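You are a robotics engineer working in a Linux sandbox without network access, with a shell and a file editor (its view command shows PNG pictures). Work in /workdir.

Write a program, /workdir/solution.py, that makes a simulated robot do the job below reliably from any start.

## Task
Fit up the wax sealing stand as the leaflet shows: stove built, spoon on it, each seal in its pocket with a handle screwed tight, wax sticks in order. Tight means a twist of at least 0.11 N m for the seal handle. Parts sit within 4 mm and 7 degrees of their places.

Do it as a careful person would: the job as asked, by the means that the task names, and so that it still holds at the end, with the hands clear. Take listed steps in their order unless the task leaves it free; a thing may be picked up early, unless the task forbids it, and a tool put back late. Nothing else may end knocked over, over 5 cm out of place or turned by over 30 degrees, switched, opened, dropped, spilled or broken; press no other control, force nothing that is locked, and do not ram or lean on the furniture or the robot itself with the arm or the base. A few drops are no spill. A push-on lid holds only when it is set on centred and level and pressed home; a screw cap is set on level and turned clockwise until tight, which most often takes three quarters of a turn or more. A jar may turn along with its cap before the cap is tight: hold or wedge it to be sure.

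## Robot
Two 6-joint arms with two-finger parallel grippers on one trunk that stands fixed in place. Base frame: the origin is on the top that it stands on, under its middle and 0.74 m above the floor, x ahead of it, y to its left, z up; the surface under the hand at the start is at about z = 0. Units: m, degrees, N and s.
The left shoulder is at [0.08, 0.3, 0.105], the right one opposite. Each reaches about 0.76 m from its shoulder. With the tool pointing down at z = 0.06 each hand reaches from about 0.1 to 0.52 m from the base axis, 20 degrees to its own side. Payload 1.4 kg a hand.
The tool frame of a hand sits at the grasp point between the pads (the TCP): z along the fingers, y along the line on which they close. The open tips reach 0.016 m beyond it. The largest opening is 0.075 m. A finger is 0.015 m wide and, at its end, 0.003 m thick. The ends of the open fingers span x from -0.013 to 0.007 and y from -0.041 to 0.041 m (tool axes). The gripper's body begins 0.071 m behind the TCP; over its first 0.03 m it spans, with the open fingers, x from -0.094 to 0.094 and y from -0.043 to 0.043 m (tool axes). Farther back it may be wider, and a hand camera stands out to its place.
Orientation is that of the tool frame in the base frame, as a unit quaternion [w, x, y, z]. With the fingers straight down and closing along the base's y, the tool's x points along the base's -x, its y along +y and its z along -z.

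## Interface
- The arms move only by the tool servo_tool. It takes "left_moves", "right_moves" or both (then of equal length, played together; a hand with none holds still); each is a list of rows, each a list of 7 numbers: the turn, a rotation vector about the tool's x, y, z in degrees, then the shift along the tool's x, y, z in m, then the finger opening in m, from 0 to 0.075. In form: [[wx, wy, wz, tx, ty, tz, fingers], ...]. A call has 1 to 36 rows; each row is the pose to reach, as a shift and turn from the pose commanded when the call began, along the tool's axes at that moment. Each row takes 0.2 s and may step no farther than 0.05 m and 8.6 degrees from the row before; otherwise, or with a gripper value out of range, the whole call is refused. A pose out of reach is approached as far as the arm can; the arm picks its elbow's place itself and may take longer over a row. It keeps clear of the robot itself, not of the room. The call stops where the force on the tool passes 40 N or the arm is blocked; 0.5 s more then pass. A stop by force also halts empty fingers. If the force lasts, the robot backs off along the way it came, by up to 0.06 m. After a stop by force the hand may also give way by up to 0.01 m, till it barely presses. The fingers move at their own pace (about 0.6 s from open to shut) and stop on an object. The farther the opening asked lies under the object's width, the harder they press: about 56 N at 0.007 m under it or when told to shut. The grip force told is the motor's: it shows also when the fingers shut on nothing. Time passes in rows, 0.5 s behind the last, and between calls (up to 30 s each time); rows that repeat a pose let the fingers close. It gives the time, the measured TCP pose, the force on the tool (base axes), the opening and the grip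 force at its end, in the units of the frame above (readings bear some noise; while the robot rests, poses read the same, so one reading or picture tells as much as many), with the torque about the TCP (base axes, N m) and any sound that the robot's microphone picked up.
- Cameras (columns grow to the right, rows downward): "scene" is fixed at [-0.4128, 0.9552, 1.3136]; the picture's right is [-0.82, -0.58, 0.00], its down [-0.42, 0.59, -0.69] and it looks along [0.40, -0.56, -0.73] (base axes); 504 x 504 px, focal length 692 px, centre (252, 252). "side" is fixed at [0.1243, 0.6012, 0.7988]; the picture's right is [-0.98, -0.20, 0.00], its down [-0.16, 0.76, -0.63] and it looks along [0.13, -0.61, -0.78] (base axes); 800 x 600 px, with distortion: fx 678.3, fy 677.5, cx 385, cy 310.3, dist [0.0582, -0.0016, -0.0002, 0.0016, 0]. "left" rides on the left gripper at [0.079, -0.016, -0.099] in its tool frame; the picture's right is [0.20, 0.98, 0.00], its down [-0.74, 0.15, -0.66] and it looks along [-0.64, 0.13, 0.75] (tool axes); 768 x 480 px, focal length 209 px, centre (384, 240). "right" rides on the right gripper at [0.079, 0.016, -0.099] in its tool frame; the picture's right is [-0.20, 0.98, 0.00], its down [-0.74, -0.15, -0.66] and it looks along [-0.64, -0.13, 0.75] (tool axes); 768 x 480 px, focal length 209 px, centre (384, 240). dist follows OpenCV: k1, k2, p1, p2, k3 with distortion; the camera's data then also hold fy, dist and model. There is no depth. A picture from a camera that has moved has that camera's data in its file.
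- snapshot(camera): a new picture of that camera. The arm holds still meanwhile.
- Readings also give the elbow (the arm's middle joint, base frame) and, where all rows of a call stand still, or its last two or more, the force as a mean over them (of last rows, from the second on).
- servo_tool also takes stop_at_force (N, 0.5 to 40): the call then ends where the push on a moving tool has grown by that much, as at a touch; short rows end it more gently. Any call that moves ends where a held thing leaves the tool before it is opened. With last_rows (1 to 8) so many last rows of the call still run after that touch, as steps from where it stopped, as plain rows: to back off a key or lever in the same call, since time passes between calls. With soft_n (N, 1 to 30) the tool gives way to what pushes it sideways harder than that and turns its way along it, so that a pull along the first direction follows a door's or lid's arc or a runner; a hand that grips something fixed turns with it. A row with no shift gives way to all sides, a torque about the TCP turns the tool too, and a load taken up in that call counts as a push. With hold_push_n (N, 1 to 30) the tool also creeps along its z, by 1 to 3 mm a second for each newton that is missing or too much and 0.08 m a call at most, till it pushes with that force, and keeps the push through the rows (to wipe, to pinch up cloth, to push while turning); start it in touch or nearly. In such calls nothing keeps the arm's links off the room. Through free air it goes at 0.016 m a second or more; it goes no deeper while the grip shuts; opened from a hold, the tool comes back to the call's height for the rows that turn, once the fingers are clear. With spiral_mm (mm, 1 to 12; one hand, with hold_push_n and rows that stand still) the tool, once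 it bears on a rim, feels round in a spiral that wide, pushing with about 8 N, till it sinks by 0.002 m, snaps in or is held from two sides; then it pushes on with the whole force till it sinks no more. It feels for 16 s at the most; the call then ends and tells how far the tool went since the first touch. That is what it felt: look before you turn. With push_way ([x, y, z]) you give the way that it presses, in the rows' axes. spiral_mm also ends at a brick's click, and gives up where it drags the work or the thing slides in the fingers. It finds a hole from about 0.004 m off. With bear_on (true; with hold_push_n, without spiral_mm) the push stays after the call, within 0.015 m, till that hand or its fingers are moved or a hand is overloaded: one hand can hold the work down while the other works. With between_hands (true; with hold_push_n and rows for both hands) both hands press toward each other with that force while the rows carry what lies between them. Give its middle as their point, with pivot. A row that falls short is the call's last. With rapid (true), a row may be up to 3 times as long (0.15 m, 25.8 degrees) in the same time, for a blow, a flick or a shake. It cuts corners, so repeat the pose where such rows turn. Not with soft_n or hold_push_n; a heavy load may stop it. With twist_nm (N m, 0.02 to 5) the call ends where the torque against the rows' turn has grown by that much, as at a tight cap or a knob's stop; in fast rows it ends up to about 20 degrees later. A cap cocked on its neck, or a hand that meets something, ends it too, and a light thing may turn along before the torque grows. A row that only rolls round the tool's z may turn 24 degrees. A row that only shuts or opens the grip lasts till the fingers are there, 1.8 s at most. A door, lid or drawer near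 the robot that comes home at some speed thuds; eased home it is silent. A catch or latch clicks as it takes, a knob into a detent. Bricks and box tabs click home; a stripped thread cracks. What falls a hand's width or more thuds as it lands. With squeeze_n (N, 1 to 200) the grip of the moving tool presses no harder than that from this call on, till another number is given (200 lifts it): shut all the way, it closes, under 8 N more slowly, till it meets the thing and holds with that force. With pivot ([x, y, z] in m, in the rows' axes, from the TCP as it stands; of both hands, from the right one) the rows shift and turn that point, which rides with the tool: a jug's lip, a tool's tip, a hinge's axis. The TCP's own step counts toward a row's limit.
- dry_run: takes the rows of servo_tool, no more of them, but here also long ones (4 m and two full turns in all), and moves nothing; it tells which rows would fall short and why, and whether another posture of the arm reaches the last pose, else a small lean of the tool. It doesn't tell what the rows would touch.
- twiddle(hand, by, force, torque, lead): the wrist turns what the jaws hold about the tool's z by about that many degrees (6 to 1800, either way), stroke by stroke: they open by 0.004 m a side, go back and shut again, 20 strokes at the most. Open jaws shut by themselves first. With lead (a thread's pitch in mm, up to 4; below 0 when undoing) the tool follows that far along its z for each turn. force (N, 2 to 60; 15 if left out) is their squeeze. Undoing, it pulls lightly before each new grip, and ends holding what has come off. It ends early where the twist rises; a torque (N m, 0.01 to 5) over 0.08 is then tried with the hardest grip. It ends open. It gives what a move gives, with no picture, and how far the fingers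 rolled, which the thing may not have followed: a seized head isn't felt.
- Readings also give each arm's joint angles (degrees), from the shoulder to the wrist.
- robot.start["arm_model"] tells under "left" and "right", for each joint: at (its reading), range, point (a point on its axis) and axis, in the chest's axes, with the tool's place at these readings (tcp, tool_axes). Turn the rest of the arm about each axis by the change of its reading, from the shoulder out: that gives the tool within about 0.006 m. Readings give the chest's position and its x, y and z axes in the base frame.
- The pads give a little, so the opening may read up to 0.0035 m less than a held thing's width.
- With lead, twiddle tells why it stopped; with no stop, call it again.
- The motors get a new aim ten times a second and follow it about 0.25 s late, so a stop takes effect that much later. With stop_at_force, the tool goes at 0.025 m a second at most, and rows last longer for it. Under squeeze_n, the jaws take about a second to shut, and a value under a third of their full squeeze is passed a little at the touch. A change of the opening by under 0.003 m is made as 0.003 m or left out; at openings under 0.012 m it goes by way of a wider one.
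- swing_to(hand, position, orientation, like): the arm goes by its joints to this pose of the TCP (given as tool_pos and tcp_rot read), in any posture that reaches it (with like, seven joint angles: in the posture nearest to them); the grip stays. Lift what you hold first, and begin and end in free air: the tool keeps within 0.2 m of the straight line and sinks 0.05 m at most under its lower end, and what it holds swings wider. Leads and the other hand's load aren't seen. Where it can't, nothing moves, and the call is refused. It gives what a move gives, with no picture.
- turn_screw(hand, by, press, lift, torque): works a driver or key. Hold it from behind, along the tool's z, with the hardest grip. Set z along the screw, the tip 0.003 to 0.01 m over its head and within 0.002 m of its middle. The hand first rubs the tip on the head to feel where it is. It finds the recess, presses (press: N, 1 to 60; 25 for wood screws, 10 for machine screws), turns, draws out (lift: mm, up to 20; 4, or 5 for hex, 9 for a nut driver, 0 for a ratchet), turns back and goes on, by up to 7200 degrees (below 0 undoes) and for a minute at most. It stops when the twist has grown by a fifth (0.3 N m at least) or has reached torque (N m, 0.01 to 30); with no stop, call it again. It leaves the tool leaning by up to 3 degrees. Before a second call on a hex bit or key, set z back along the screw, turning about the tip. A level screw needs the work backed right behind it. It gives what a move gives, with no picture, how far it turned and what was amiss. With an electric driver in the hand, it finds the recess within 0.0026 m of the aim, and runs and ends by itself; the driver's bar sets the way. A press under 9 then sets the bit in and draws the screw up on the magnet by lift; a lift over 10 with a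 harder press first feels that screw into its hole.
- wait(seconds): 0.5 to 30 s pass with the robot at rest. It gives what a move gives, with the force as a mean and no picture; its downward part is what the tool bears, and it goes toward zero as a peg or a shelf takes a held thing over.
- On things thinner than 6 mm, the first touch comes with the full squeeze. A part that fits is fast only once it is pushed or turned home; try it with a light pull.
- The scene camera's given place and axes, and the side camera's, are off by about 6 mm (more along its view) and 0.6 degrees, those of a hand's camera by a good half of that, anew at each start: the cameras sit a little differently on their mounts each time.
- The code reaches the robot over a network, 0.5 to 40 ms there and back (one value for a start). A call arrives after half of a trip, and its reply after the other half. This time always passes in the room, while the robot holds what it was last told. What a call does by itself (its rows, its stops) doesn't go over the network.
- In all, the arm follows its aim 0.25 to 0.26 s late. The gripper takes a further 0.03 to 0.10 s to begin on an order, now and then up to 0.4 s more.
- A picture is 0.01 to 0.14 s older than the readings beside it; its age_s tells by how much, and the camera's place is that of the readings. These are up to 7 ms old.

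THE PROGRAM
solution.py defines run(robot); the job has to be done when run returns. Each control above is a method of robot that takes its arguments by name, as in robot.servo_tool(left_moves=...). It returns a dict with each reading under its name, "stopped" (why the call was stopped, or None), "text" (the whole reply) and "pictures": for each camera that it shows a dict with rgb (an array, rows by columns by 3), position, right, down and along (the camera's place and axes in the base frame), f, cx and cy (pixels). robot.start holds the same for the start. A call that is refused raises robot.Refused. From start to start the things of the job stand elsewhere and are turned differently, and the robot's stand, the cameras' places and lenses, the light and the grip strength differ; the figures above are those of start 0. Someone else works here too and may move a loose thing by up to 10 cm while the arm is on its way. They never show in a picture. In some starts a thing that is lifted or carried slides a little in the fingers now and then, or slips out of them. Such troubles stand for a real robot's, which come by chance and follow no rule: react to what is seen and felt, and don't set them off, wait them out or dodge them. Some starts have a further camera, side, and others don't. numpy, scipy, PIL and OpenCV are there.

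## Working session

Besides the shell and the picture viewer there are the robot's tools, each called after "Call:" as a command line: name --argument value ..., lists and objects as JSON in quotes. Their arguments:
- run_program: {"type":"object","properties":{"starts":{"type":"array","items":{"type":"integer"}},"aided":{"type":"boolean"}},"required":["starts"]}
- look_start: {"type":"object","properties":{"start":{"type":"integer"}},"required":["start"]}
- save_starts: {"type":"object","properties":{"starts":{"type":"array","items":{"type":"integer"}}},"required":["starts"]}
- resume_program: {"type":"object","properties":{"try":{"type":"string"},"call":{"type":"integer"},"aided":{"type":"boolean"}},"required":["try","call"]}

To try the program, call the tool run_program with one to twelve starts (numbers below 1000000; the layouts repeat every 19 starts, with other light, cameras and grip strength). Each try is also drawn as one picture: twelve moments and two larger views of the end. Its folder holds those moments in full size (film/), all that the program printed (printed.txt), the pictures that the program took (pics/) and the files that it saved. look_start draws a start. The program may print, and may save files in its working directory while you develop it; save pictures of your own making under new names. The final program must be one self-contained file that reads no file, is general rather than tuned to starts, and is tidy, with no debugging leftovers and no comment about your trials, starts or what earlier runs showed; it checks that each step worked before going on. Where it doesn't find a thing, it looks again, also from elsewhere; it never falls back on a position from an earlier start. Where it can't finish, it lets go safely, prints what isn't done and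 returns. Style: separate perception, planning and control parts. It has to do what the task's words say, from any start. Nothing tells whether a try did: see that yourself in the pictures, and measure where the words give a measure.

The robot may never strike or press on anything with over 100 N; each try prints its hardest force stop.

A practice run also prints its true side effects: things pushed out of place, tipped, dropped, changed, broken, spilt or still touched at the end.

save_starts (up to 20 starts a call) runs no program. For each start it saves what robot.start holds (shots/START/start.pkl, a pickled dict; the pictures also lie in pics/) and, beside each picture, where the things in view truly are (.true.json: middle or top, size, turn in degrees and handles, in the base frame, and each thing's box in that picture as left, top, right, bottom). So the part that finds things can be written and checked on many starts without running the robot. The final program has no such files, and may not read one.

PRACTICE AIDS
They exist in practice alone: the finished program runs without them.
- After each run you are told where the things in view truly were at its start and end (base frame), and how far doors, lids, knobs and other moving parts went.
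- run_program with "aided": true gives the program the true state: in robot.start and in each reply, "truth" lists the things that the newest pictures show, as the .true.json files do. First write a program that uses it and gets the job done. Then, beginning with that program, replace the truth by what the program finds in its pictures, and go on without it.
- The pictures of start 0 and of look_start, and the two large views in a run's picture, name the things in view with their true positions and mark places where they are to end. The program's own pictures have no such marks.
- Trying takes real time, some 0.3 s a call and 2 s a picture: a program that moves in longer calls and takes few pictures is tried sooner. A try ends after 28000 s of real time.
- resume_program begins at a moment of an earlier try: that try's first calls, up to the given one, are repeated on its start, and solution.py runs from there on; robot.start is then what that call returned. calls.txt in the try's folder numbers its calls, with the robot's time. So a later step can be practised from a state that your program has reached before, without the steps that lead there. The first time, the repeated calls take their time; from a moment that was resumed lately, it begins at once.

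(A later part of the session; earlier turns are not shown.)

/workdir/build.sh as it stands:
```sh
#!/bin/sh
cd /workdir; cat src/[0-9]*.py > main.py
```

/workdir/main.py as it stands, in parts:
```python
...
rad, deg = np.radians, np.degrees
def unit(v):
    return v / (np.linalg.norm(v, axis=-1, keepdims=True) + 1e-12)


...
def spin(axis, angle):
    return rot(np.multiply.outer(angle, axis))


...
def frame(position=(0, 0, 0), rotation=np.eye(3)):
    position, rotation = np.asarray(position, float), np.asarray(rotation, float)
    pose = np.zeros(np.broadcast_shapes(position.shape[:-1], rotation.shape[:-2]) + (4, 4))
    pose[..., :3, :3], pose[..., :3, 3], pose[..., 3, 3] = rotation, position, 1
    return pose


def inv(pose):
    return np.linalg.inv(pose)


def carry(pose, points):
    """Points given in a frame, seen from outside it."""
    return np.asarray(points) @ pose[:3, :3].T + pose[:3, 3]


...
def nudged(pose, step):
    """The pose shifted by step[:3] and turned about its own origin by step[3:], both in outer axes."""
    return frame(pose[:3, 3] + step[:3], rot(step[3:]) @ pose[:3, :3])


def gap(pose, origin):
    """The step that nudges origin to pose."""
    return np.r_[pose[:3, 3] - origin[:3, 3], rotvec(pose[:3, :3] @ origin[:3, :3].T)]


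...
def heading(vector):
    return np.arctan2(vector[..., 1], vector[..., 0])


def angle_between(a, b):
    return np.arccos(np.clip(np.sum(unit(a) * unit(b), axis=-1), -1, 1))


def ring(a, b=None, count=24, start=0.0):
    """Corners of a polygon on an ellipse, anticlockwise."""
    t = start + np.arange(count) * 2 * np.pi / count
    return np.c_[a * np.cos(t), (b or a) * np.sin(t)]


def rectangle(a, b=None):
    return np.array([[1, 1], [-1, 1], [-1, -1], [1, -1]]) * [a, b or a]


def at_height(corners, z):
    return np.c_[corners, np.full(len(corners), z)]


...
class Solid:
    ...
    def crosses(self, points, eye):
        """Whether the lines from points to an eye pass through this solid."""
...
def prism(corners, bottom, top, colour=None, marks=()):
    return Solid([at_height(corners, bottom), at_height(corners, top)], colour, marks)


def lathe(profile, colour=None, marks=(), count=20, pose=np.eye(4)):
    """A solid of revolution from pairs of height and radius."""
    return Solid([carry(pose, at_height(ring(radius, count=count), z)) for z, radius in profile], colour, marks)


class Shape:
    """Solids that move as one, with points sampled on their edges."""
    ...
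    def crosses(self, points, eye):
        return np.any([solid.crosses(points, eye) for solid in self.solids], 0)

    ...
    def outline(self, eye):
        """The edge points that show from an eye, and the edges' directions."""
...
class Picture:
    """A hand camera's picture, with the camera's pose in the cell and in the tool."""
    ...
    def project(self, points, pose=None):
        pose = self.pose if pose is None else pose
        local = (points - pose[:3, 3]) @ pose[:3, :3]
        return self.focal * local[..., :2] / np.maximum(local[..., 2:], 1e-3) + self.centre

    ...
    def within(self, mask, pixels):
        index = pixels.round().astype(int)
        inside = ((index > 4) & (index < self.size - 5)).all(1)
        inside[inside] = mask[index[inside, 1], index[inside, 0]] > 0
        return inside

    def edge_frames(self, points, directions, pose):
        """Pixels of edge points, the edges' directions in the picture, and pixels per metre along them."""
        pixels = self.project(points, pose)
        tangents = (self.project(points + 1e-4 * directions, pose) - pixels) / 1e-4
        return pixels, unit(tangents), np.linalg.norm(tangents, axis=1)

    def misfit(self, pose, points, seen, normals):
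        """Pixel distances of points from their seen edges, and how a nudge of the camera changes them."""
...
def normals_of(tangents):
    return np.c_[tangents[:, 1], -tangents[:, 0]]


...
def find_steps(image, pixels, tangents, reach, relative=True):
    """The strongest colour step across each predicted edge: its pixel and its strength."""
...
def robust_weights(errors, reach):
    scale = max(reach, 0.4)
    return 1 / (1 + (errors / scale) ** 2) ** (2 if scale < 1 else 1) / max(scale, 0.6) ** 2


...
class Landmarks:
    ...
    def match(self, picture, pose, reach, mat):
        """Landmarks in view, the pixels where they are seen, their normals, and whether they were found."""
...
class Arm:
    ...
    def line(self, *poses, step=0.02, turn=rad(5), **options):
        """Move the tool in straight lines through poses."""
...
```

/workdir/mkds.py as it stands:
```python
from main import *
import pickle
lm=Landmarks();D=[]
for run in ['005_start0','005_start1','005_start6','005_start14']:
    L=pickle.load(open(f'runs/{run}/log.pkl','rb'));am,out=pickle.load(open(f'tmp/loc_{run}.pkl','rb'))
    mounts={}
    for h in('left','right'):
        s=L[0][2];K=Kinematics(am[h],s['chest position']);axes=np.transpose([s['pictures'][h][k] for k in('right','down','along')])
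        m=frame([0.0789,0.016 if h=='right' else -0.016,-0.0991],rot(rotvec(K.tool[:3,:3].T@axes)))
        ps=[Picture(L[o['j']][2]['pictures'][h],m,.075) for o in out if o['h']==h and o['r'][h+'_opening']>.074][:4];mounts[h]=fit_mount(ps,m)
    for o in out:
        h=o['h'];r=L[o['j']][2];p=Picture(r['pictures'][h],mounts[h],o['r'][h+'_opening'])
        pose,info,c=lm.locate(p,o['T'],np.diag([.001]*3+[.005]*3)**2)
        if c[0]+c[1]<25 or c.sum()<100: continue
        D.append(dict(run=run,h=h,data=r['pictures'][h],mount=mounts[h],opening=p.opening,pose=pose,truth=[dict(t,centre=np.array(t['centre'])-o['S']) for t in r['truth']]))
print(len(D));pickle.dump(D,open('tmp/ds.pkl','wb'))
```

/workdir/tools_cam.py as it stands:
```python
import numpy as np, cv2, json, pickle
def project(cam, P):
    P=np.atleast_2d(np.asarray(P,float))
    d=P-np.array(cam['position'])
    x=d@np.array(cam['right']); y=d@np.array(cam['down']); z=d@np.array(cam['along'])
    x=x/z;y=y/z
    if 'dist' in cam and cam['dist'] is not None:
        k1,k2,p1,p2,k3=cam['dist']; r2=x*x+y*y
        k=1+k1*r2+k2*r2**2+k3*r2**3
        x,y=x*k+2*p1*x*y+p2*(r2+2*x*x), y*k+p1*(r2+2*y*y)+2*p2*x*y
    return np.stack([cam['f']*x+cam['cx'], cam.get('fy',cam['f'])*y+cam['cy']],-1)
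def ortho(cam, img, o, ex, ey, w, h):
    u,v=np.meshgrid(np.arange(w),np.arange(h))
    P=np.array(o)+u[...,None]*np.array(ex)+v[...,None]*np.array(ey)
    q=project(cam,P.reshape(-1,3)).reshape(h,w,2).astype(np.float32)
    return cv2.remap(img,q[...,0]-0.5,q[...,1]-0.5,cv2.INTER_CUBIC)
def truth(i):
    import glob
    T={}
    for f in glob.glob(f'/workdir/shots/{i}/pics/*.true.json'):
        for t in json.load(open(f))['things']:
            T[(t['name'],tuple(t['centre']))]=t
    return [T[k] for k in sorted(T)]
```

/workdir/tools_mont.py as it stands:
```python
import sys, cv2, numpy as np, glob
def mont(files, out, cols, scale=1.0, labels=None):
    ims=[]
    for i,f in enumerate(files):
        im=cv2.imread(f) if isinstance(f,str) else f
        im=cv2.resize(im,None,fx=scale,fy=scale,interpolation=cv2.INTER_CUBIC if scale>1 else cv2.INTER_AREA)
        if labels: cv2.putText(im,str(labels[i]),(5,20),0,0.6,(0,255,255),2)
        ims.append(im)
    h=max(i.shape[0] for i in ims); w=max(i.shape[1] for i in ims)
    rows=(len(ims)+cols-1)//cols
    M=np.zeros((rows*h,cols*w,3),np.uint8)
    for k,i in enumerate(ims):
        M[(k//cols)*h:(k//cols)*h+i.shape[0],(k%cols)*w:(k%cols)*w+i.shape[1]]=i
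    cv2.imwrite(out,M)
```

View /workdir/tmp/a.png

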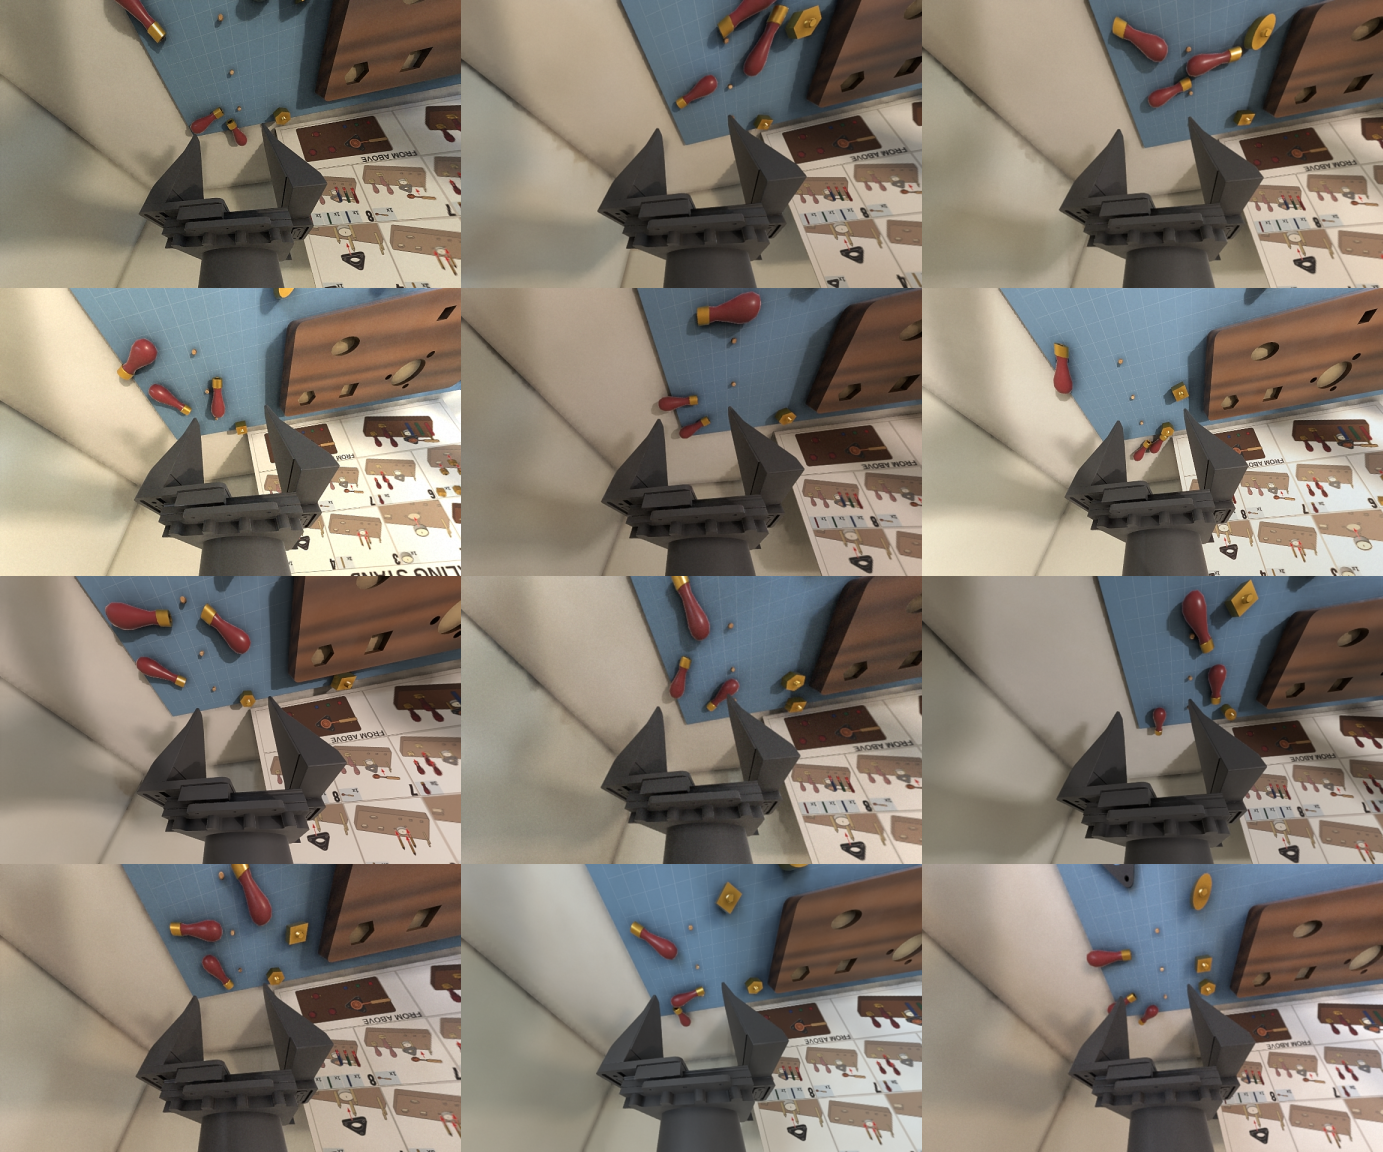

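```bash
cd /workdir; cat > src/30_fit.py <<'EOF'
def doubt(shift, turn, axes=np.eye(3), lever=(0, 0, 0)):
    """A pose's covariance from spreads (m, degrees) along axes, turning about a point at lever from its origin."""
    turns = axes * rad(turn)
    root = np.block([[axes * shift, np.cross(lever, turns.T).T], [np.zeros((3, 3)), turns]])
    return root @ root.T


def match_edges(shape, pose, picture, camera, reach, screens):
    """A shape's edge points in view, the pixels where they are seen, their normals and their strengths."""
    points, directions = shape.outline(carry(inv(pose), camera[:3, 3]))
    outer = carry(pose, points)
    pixels, tangents, _ = picture.edge_frames(outer, directions @ pose[:3, :3].T, camera)
    shown = picture.within(picture.free, pixels) & ((outer - camera[:3, 3]) @ camera[:3, 2] > 0.02)
    for screen, place in screens:
        if shown.any():
            shown[shown] = ~screen.crosses(carry(inv(place), outer[shown]), carry(inv(place), camera[:3, 3]))
    if not shown.any():
        return points[shown], pixels[shown], pixels[shown], np.zeros(0)
    seen, strengths = find_steps(picture.rgb, pixels[shown], tangents[shown], reach)
    return points[shown], seen, normals_of(tangents[shown]), strengths


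@dataclass
class Fit:
    pose: np.ndarray
    covariance: np.ndarray
    count: int      # edge points in view
    support: float  # the share of them that the pictures bear out


def fit_shape(shape, guess, covariance, views, screens=(), reaches=(4, 3, 2, 1.5)):
    """Fit a shape's edges to views, given as pictures with camera poses; screens are shapes that may hide it."""
    stiffness, pose = np.linalg.inv(covariance), guess
    for reach in reaches:
        matches = [match_edges(shape, pose, picture, camera, reach, screens) for picture, camera in views]
        strengths = np.concatenate([match[3] for match in matches])
        for scale in (reach / 2, reach / 3, reach / 4):
            errors, slopes = zip(*[picture.misfit(camera, carry(pose, points), seen, normals)
                                   for (picture, camera), (points, seen, normals, _) in zip(views, matches)])
            errors, slopes = np.concatenate(errors), -np.vstack(slopes)[:, :3]
            levers = np.vstack([match[0] for match in matches]) @ pose[:3, :3].T
            slopes = np.c_[slopes, np.cross(levers, slopes)]
            weighted = slopes.T * (robust_weights(errors, scale) * np.clip(strengths / 0.15 - 0.3, 0, 1) / 6)
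            information = weighted @ slopes + stiffness
            pose = nudged(pose, -np.linalg.solve(information, weighted @ errors + stiffness @ gap(pose, guess)))
    borne_out = np.clip(strengths / 0.1 - 0.4, 0, 1) * np.exp(-(errors / 0.9) ** 2)
    return Fit(pose, np.linalg.inv(information), len(errors), borne_out.sum() / (len(errors) + 3))


EOF
./build.sh
cat > shp.py <<'EOF'
from main import *
import pickle,sys
from tools_mont import mont
np.set_printoptions(suppress=True,precision=2,linewidth=200)
D=pickle.load(open('tmp/ds.pkl','rb'))
def pic(d):
    p=Picture(d['data'],d['mount'],d['opening']);p.pose=d['pose'];return p
ALONGX=frame(rotation=spin(Y,np.pi/2))
def rtri(r,rho): return np.vstack([c+rho*np.c_[np.cos(t),np.sin(t)] for c in ring(r,count=3,start=rad(-90)) for t in [heading(c)+rad(np.linspace(-60,60,5))]])
def stud(p): return lathe([(p[-3],p[-1]),(p[-2],p[-1])],count=12)
HZ=np.array([12.2,18,26,36,46,55,62,67.5])*1e-3
M={
 'square seal':(lambda p:Shape(prism(rectangle(p[0]),0,p[1]),stud(p)),[11,18,27,3]),
 'hexagon seal':(lambda p:Shape(prism(ring(p[0],count=6),0,p[1]),stud(p)),[14.5,18,27,3]),
 'oval seal':(lambda p:Shape(prism(ring(p[0],p[1]),0,p[2]),stud(p)),[16.5,10,18,27,3]),
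 'tea light':(lambda p:Shape(lathe([(0,p[0]),(p[1],p[0])],count=28)),[19,14]),
 'stove leg':(lambda p:Shape(lathe([(0,p[0]),(p[1],p[0])],count=16),lathe([(p[1],p[2]),(p[3],p[2]),(p[4],p[5])],count=12)),[4,60,2,64,69,.7]),
 'sealing wax stick':(lambda p:Shape(prism(rectangle(p[0]),0,p[1])),[5.5,90]),
 'stove plate':(lambda p:Shape(prism(rtri(p[0],p[1]),0,p[2],marks=[(at_height(ring(p[3]),p[2]),1)]+[(at_height(ring(p[4],count=8)+c,p[2]),1) for c in ring(p[5],count=3,start=rad(-90))])),[26.5,7.5,8,12.5,2.7,26.5]),
 'seal handle':(lambda p:Shape(lathe([(0,p[0]),(p[1],p[0])],marks=[(at_height(ring(p[2],count=10),0),-1)]),lathe([(p[1],p[3])]+list(zip(HZ[1:],p[4:11]))+[(p[11],p[12])])),[7.5,12,3.5,6.2,5.5,7,10,12.3,13,11.8,8.5,71,4]),
 'melting spoon':(lambda p:Shape(lathe([(0,p[0]),(p[1]/2,p[11]),(p[1],p[2])]),lathe([(p[1],p[3]),(p[1]+.0015,p[3])],marks=[(at_height(ring(p[4]),p[1]+.0015),1)]),prism(rectangle((p[6]-.015)/2,p[5])+[(p[6]+.015)/2,0],p[1],p[1]+.0015),lathe([(p[6],p[7]*.8),(p[6]+.003,p[7]),(p[8]-.004,p[7]),(p[8],p[10])],count=14,pose=frame([0,0,p[9]])@ALONGX)),[7,11,12,17,11.5,2.5,47,5.5,102,12.5,3,10.5]),
}
def draw(shape,pose,p,size=150,r=None):
    pts,dr=shape.outline(carry(inv(pose),p.pose[:3,3]));px=p.project(carry(pose,pts));c=(px.max(0)+px.min(0))/2;r=np.ptp(px,axis=0).max()/2+8;s=size/r
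    A=np.array([[s,0,size-s*c[0]],[0,s,size-s*c[1]]]);im=cv2.warpAffine(np.clip(p.rgb,0,255).astype(np.uint8)[...,::-1].copy(),A,(2*size,2*size),flags=cv2.INTER_CUBIC)
    for q in (px-c)*s+size: cv2.circle(im,tuple(int(v) for v in q),1,(0,255,0),-1)
    return im
if __name__=='__main__':
  ims=[]
  for name in sys.argv[1:]:
    make,p0=M[name];p0=np.array(p0)*1e-3;p=p0.copy();shape=make(p);objs={}
    for d in D:
        for t in d['truth']:
            if t['name']==name and 'box' in t:
                c=t['centre'];loc=(c-d['pose'][:3,3])@d['pose'][:3,:3];px=208.7*loc[:2]/loc[2]+[384,240]
                if loc[2]>0 and 25<px[0]<740 and 20<px[1]<(195 if 200<px[0]<570 else 400): objs.setdefault((d['run'],)+tuple(np.round(c[:2]/.008)),[t,[]])[1].append((np.linalg.norm(loc),id(d),d))
    O=[]
    for k,(t,ds) in objs.items():
        if len(ds)<3: continue
        views=[(q,q.pose) for q in [pic(d) for _,_,d in sorted(ds)[:7]]];mid=(shape.corners.max(0)+shape.corners.min(0))/2
        if name=='seal handle': Rs=[spin(Z,a)@spin(Y,rad(85)) for a in rad(np.arange(0,360,10))]
        elif name=='melting spoon': Rs=[spin(Z,rad(t['yaw']+a)) for a in(0,180)]
        else: Rs=[spin(Z,rad(t['yaw']+a)) for a in ((0,90,180,270) if 'plate' in name else (0,))]
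        lying=name in('seal handle','melting spoon','stove plate')
        fs=[fit_shape(shape,frame(t['centre']-R@mid,R),doubt([.002]*3,[6 if lying else .5]*2+[6],lever=R@mid),views[:3],reaches=(4,2)) for R in Rs]
        f=max(fs,key=lambda f:f.support);O.append([t,views,f.pose,k,mid])
    for it in range(6):
        shape=make(p);dsh=[]
        for e in np.eye(len(p)):
            h=2e-6;s2=make(p+h*e)
            if len(s2.points)!=len(shape.points): h=-h;s2=make(p+h*e)
            dsh.append((s2.points-shape.points)/h if len(s2.points)==len(shape.points) else 0*shape.points)
        dsh=np.array(dsh);H=np.eye(len(p))/.002**2;g=H@(p-p0);key={tuple(q):i for i,q in enumerate(shape.points)}
        for o in O:
            t,views,pose,k,mid=o;flat=t['tilt']==0;cov=doubt([.003,.003,.0003 if flat else .003],[.2 if flat else 5]*2+[5])
            if flat: pose=frame([*pose[:2,3],t['foot_top_z'][0]],spin(Z,heading(pose[:3,0])))
            f=fit_shape(shape,pose,cov,views,reaches=(3,2) if it<3 else (1.5,));o[2]=pose=f.pose
            if it==5: print('  ',k[0],'n',f.count,'sup %.2f'%f.support,'err',(carry(pose,mid)-t['centre'])*1e3,'yaw %.0f %.0f'%(deg(heading(pose[:3,0])),t['yaw']),'tilt %.0f'%deg(angle_between(pose[:3,2],Z)),t['tilt'])
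            if f.support<.35: continue
            J=[];E=[];W=[]
            for q,cam in views:
                pts,seen,nm,st=match_edges(shape,pose,q,cam,3 if it<3 else 1.5,())
                if not len(pts): continue
                e,s=q.misfit(cam,carry(pose,pts),seen,nm);s=-s[:,:3];ix=[key[tuple(x)] for x in pts]
                J.append(np.c_[np.einsum('kni,ni->nk',dsh[:,ix],s@pose[:3,:3]),s,np.cross(pts@pose[:3,:3].T,s)]);E.append(e);W.append(robust_weights(e,1 if it<3 else .6)*(st>.08))
            J=np.vstack(J);E=np.concatenate(E);W=np.concatenate(W);n=len(p);A=(J.T*W)@J;b=(J.T*W)@E;C=np.linalg.inv(A[n:,n:]+np.linalg.inv(cov)*20)
            H+=A[:n,:n]-A[:n,n:]@C@A[n:,:n];g+=b[:n]-A[:n,n:]@C@b[n:]
        p=p-np.linalg.solve(H,g)
    print(name,p*1e3)
    ims+=[draw(shape,o[2],v[0]) for o in O[:3] for v in o[1][:2]][:5]
  mont(ims,'tmp/a.png',5)
EOF
OMP_NUM_THREADS=1 python shp.py 'square seal' 'hexagon seal' 'oval seal' 'tea light' 'stove plate'
```

```text
square seal [11. 18. 27.  3.]
hexagon seal [14.5 18.  27.   3. ]
oval seal [16.5 10.  18.  27.   3. ]
tea light [19. 14.]
stove plate [26.5  7.5  8.  12.5  2.7 26.5]Traceback (most recent call last):
  File "/workdir/shp.py", line 71, in <module>
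    mont(ims,'tmp/a.png',5)
    ~~~~^^^^^^^^^^^^^^^^^^^
  File "/workdir/tools_mont.py", line 9, in mont
    h=max(i.shape[0] for i in ims); w=max(i.shape[1] for i in ims)
ValueError: max() iterable argument is empty
```

View /workdir/tmp/a.png

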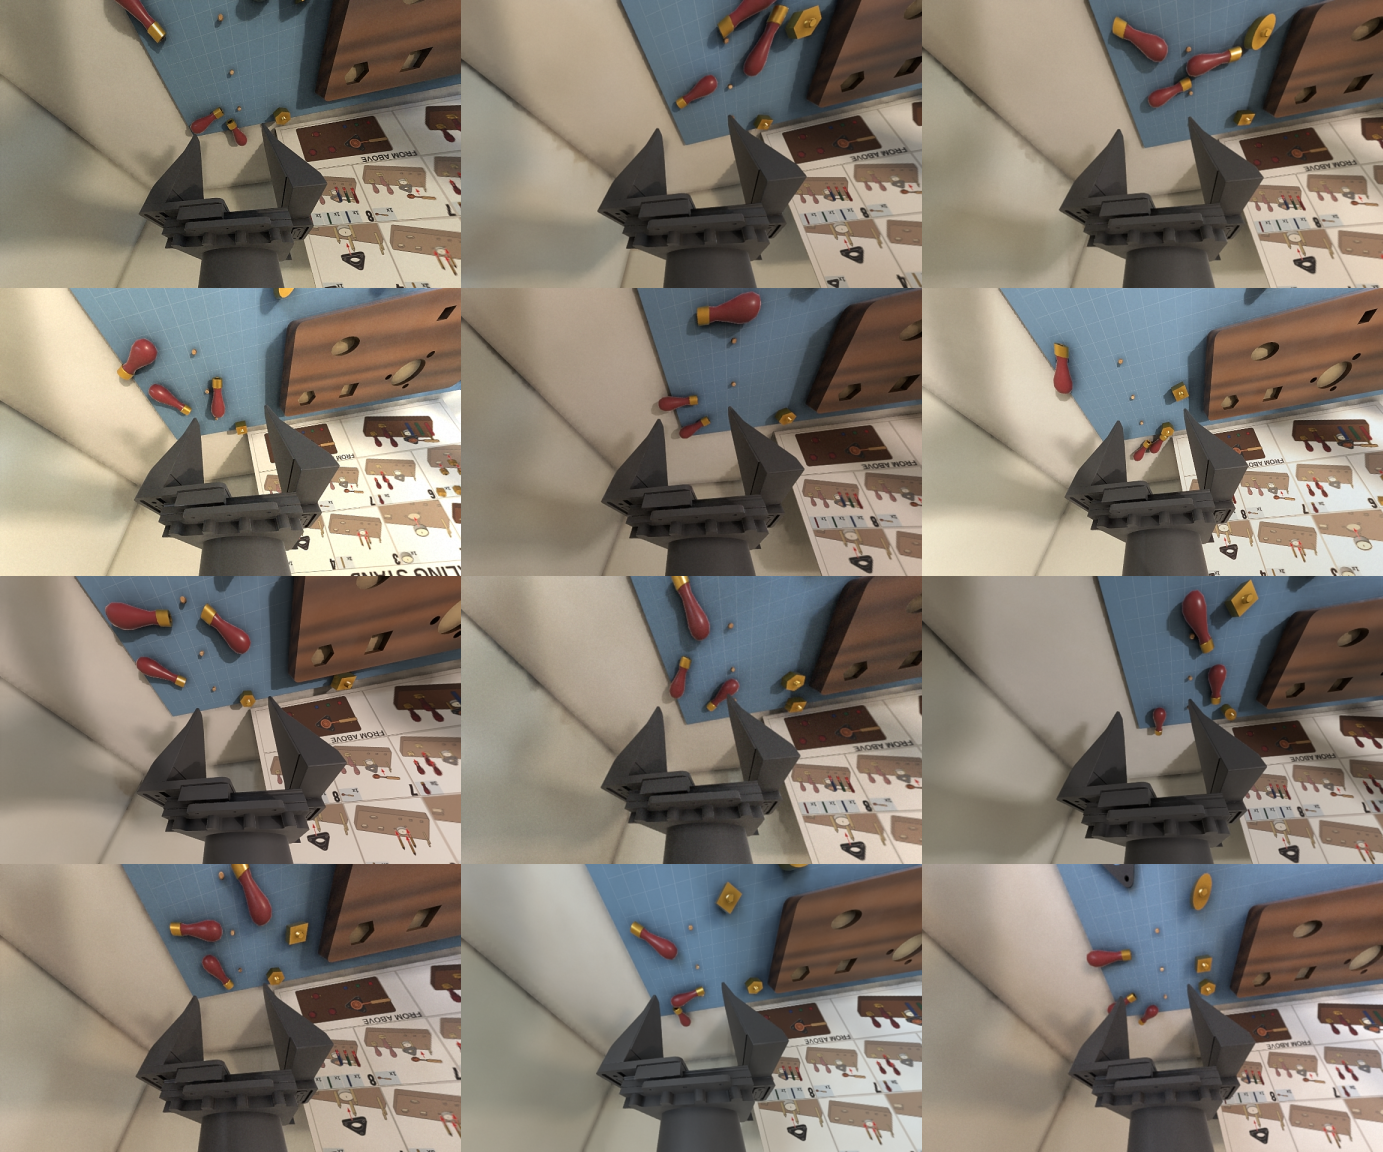

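```bash
cd /workdir; sed -i "s/ and 'box' in t:/:/" shp.py; OMP_NUM_THREADS=1 python shp.py 'square seal' 'hexagon seal' 'oval seal' 'tea light' 'stove plate' && echo ok
```

```text
   005_start0 n 545 sup 0.67 err [ 0.2   0.02 -0.43] yaw 8 8 tilt 0 0
   005_start1 n 632 sup 0.60 err [ 0.12  0.07 -0.5 ] yaw -112 -112 tilt 0 0
   005_start6 n 631 sup 0.41 err [ 0.51 -0.28 -0.44] yaw -2 -4 tilt 0 0
   005_start14 n 597 sup 0.76 err [ 0.15  0.06 -0.54] yaw -104 -104 tilt 0 0
square seal [11.03 17.83 26.96  3.11]
   005_start0 n 627 sup 0.73 err [ 0.22  0.1  -0.52] yaw 130 130 tilt 0 0
   005_start1 n 551 sup 0.73 err [ 0.22  0.07 -0.39] yaw -150 -150 tilt 0 0
   005_start6 n 605 sup 0.57 err [ 0.32 -0.02 -0.56] yaw 79 78 tilt 0 0
   005_start14 n 525 sup 0.72 err [ 0.23  0.07 -0.53] yaw -88 -88 tilt 0 0
hexagon seal [14.5  17.79 26.27  3.32]
   005_start0 n 642 sup 0.70 err [ 0.16  0.1  -0.43] yaw 86 86 tilt 0 0
   005_start1 n 590 sup 0.72 err [ 0.26 -0.02 -0.4 ] yaw 70 70 tilt 0 0
   005_start6 n 655 sup 0.75 err [ 0.13  0.06 -0.38] yaw -34 -33 tilt 0 0
   005_start14 n 648 sup 0.82 err [ 0.4   0.1  -0.52] yaw 63 63 tilt 0 0
oval seal [16.46 10.06 17.83 26.82  3.16]
   005_start0 n 512 sup 0.60 err [ 0.33  0.41 -0.03] yaw -79 -78 tilt 0 0
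   005_start1 n 646 sup 0.58 err [0.36 0.18 0.01] yaw 16 16 tilt 0 0
   005_start6 n 545 sup 0.58 err [0.38 0.27 0.07] yaw -51 -52 tilt 0 0
   005_start14 n 625 sup 0.50 err [-0.2   0.51  0.69] yaw 34 31 tilt 24 25
tea light [18.78 15.21]
   005_start0 n 1242 sup 0.81 err [0.6  0.74 0.5 ] yaw -33 -123 tilt 0 0
   005_start1 n 1273 sup 0.64 err [0.23 0.68 0.1 ] yaw 34 -57 tilt 10 10
   005_start6 n 1239 sup 0.73 err [0.22 0.03 0.1 ] yaw 153 63 tilt 0 0
   005_start14 n 1189 sup 0.78 err [0.61 0.51 0.21] yaw -33 -123 tilt 0 0
stove plate [26.55  7.81  7.61 13.23  2.72 26.48]
ok
```

```bash
cd /workdir; cp tmp/a.png tmp/b.png; OMP_NUM_THREADS=1 python shp.py 'seal handle' 'melting spoon' 'stove leg' 'sealing wax stick' | grep -v "n [0-9]* sup.*tilt 0 0"
```

```text
   005_start0 n 682 sup 0.75 err [ 0.49 -0.27  0.55] yaw -156 -54 tilt 84 84
   005_start0 n 869 sup 0.51 err [ 1.83 -0.62 -1.12] yaw -158 -48 tilt 96 97
   005_start0 n 835 sup 0.68 err [ 0.1  -0.61  0.41] yaw -48 30 tilt 85 85
   005_start1 n 762 sup 0.59 err [-0.05  1.18  0.05] yaw 138 -70 tilt 86 85
   005_start1 n 757 sup 0.63 err [-0.19  0.14 -0.19] yaw -48 148 tilt 86 85
   005_start1 n 660 sup 0.61 err [-0.83  1.02  0.21] yaw 86 -71 tilt 85 85
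   005_start6 n 621 sup 0.72 err [ 0.51 -0.31 -0.58] yaw 24 -139 tilt 85 85
   005_start6 n 758 sup 0.72 err [ 0.48 -0.41 -0.28] yaw -125 75 tilt 85 85
   005_start6 n 646 sup 0.78 err [ 0.65  0.03 -0.51] yaw -98 46 tilt 86 85
   005_start14 n 695 sup 0.76 err [-0.25 -0.2  -0.15] yaw 62 -158 tilt 86 85
   005_start14 n 628 sup 0.71 err [0.75 0.28 0.32] yaw 36 -79 tilt 85 85
   005_start14 n 726 sup 0.74 err [0.48 0.43 0.73] yaw 75 -63 tilt 84 84
seal handle [ 8.15 13.67  4.11  7.98  6.34  6.88  8.88 11.68 12.85 11.9   9.   70.44  4.05]
   005_start0 n 1136 sup 0.75 err [ 0.63  0.21 -0.16] yaw 69 -111 tilt 4 2
   005_start1 n 1205 sup 0.56 err [ 0.04  0.5  -0.41] yaw -75 105 tilt 3 4
   005_start6 n 1057 sup 0.72 err [-0.08 -0.14  0.01] yaw 19 -162 tilt 3 4
   005_start14 n 1215 sup 0.62 err [ 0.11  0.15 -0.03] yaw 86 -94 tilt 21 20
melting spoon [  4.    10.69  12.    17.07  11.44   2.48  45.01   6.02 102.2   11.65   3.62   8.56]
stove leg [ 3.86 61.72  3.79 61.54 69.41  0.31]
sealing wax stick [ 5.16 89.47]
```

View /workdir/tmp/a.png

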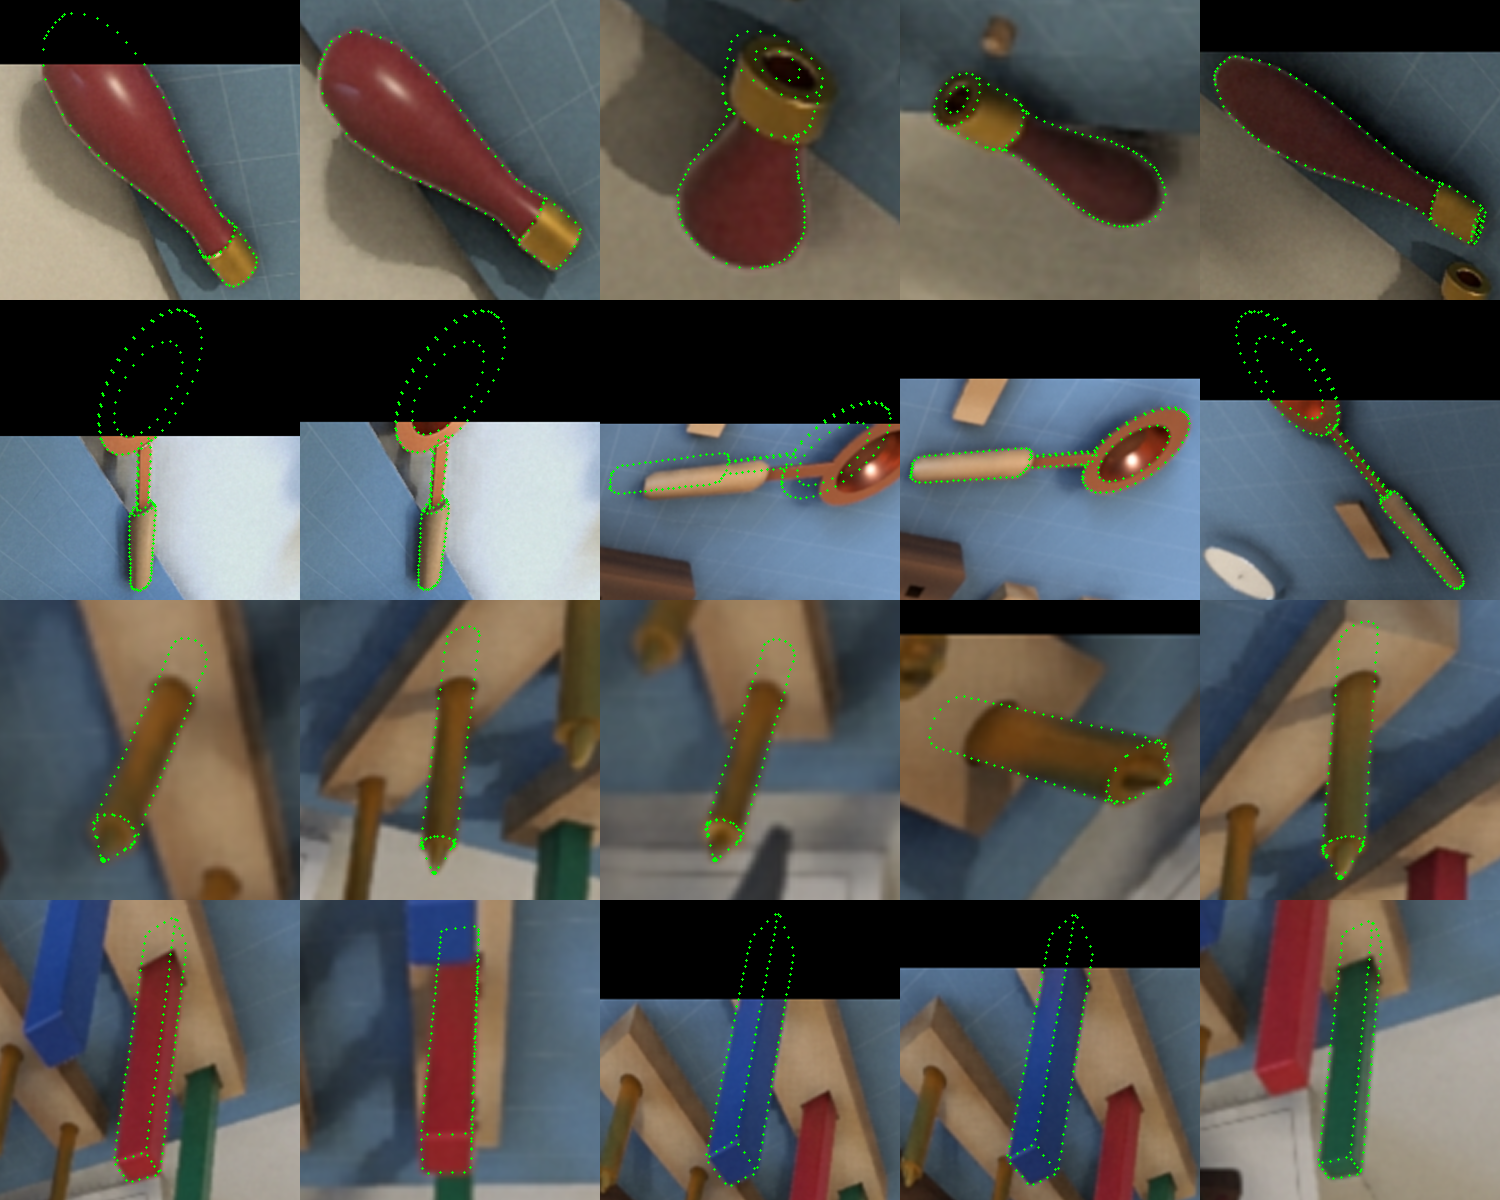

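```bash
cd /workdir
cat > orth.py <<'EOF'
from shp import *
def mosaic(run,z,x0,x1,y0,y1,s=.0007):
    xs,ys=np.meshgrid(np.arange(x1,x0,-s),np.arange(y1,y0,-s),indexing='ij');P=np.c_[xs.ravel(),ys.ravel(),np.full(xs.size,z)];acc=0;ws=1e-9
    for d in D:
        if d['run']!=run: continue
        p=pic(d);px=p.project(P);r=P-p.pose[:3,3];w=(p.within(p.free,px)&(r@p.pose[:3,2]>.02))*(-unit(r)[:,2])**6
        m=px.reshape(*xs.shape,2).astype(np.float32);acc=acc+cv2.remap(p.rgb,m,None,cv2.INTER_LINEAR)*w.reshape(*xs.shape,1);ws=ws+w.reshape(*xs.shape,1)
    im=np.clip(acc/ws*1.3,0,255).astype(np.uint8)[...,::-1].copy()
    for x in np.arange(np.ceil(x0*20)/20,x1,.05): cv2.putText(im,'-%.2f'%x if 0 else '%.2f'%x,(0,int((x1-x)/s)+4),0,.4,(0,255,255));cv2.line(im,(35,int((x1-x)/s)),(im.shape[1],int((x1-x)/s)),(0,160,160))
    for y in np.arange(np.ceil(y0*20)/20,y1,.05): cv2.putText(im,'%.2f'%y,(int((y1-y)/s),12),0,.4,(0,255,255));cv2.line(im,(int((y1-y)/s),0),(int((y1-y)/s),im.shape[0]),(0,160,160))
    return im
if __name__=='__main__': mont([mosaic('005_start6',.025,-.25,.2,-.42,.42),mosaic('005_start0',.017,-.25,.2,-.42,.42)],'tmp/a.png',1)
EOF
OMP_NUM_THREADS=1 python orth.py
```

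```text
(no output)
```

View /workdir/tmp/a.png

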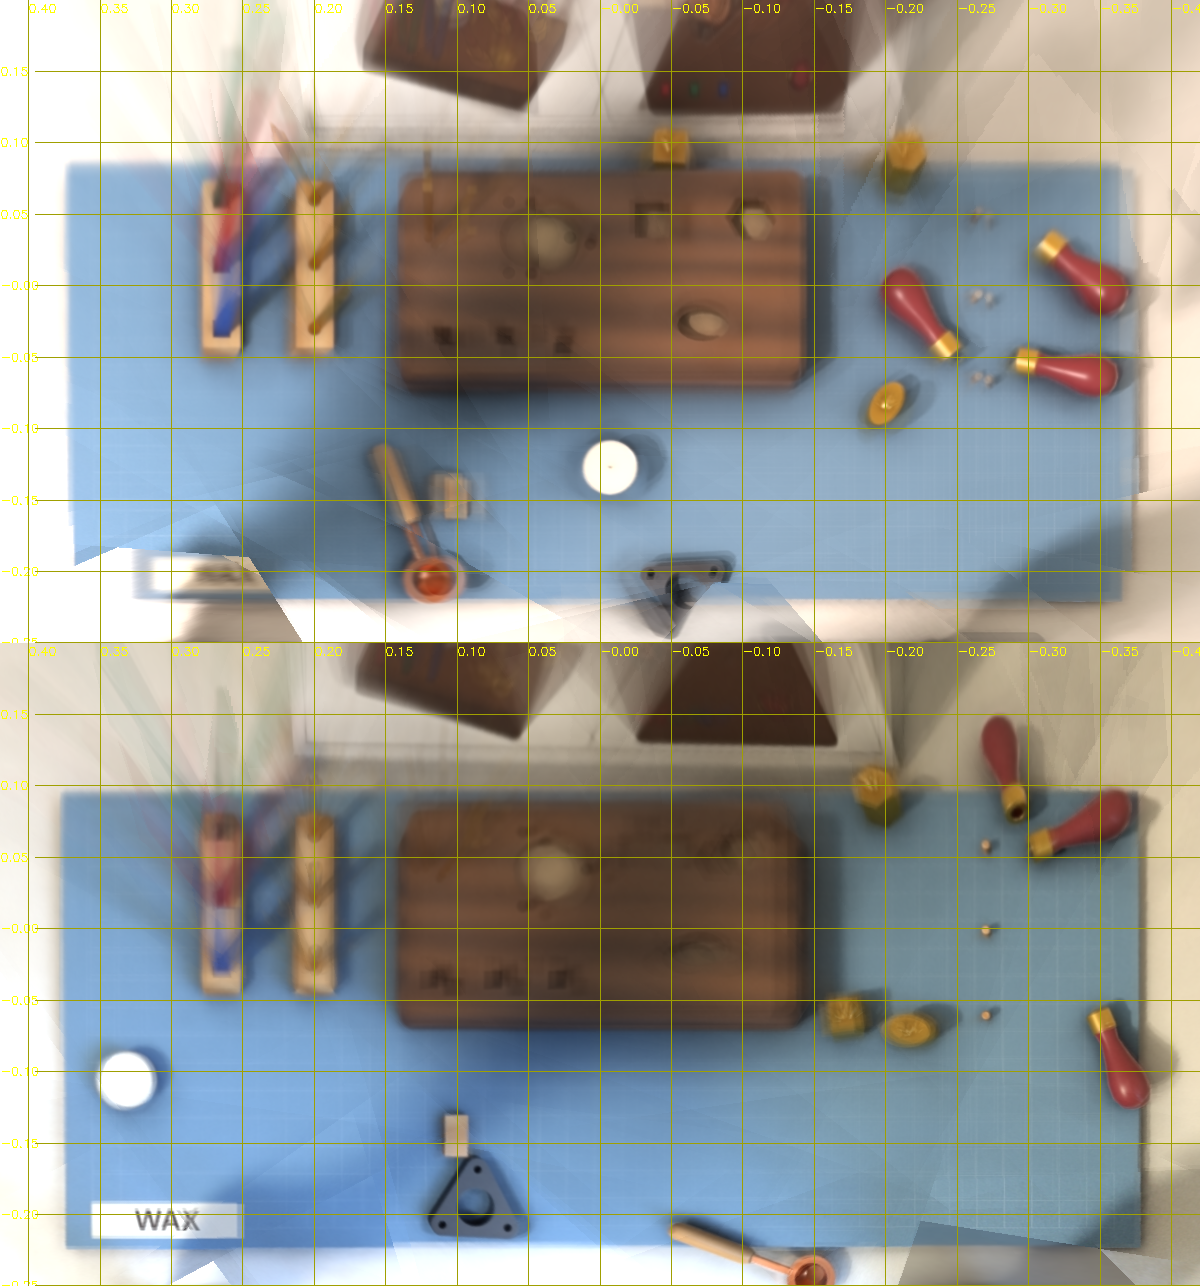

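```bash
cd /workdir; cat > fixd.py <<'EOF'
from shp import *
from tools_cam import truth
for i in range(19):
    T=truth(i);S=np.array([t['centre'] for t in T if t['name']=='sealing stand'][0])*[1,1,0]
    print(i,S[:2].round(3).tolist(),[((t['centre']-S).round(3).tolist(),t['yaw'],t['tilt'],t['size']) for t in T if 'leaflet' in t['name']])
def box(x0,x1,y0,y1,z0,z1): return prism(rectangle((x1-x0)/2,(y1-y0)/2)+[(x0+x1)/2,(y0+y1)/2],z0,z1)
F={'legrack':(lambda p:Shape(box(*p[:4],.009,p[4])),[-45,75,186,214,27]),'stickrack':(lambda p:Shape(box(*p[:4],.009,p[4])),[-45,75,251,279,27]),
 'block':(lambda p:Shape(box(*p[:4],.009,p[4])),[-160,-130,92,108,16]),'peg':(lambda p:Shape(*[lathe([(.009,p[0]),(p[1],p[0])],count=10,pose=frame([x,p[2],0])) for x in p[3:]]),[3,16,-270,-60,0,60]),
 'fork':(lambda p:Shape(lathe([(.039,p[0]),(p[1],p[0])],count=10,pose=frame([.025,p[6],0])),box(.025-p[2],.025+p[2],p[6]-p[3],p[6]+p[3],p[1],p[4]),*[box(.025+s*(p[2]+p[5])/2-(p[2]-p[5])/2,.025+s*(p[2]+p[5])/2+(p[2]-p[5])/2,p[6]-p[3],p[6]+p[3],p[4],.093) for s in(-1,1)]),[3,75,11,3,82,7,122])}
ims=[]
for name,(make,p0) in F.items():
    p=np.array(p0)*1e-3;p0=p.copy();c=make(p).corners.mean(0);V=[]
    for d in D:
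        if d['run']=='005_start1': continue
        loc=(c-d['pose'][:3,3])@d['pose'][:3,:3];px=208.7*loc[:2]/loc[2]+[384,240]
        if loc[2]>0 and 40<px[0]<720 and 30<px[1]<(190 if 200<px[0]<570 else 400): V.append((np.linalg.norm(loc),id(d),d))
    V=[pic(d) for _,_,d in sorted(V)[:24]]
    for it in range(9):
        shape=make(p);dsh=[]
        for e in np.eye(len(p)):
            h=2e-6;s2=make(p+h*e)
            if len(s2.points)!=len(shape.points): h=-h;s2=make(p+h*e)
            dsh.append((s2.points-shape.points)/h if len(s2.points)==len(shape.points) else 0*shape.points)
        dsh=np.array(dsh);H=np.eye(len(p))/.002**2;g=H@(p-p0);key={tuple(q):i for i,q in enumerate(shape.points)}
        for q in V:
            pts,seen,nm,st=match_edges(shape,np.eye(4),q,q.pose,4 if it<5 else 2,())
            if not len(pts): continue
            e,s=q.misfit(q.pose,pts,seen,nm);J=np.einsum('kni,ni->nk',dsh[:,[key[tuple(x)] for x in pts]],-s[:,:3]);W=robust_weights(e,2 if it<5 else .7)*(st>.08);H+=(J.T*W)@J;g+=(J.T*W)@e
        p=p-np.linalg.solve(H,g)+1e-7
    print(name,p*1e3);ims+=[draw(shape,np.eye(4),q,120) for q in V[:24:4]]
mont(ims,'tmp/a.png',6)
EOF
OMP_NUM_THREADS=1 python fixd.py
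```

```text
0 [0.357, -0.01] []
1 [0.407, 0.04] []
2 [0.407, 0.04] []
3 [0.407, -0.06] []
4 [0.407, 0.04] []
5 [0.407, -0.06] []
6 [0.357, -0.06] []
7 [0.407, 0.04] []
8 [0.407, 0.04] []
9 [0.357, -0.01] []
10 [0.407, -0.01] []
11 [0.407, -0.01] []
12 [0.357, -0.11] []Traceback (most recent call last):
  File "/workdir/fixd.py", line 4, in <module>
    T=truth(i);S=np.array([t['centre'] for t in T if t['name']=='sealing stand'][0])*[1,1,0]
                          ~~~~~~~~~~~~~~~~~~~~~~~~~~~~~~~~~~~~~~~~~~~~~~~~~~~~~~^^^
IndexError: list index out of range
```

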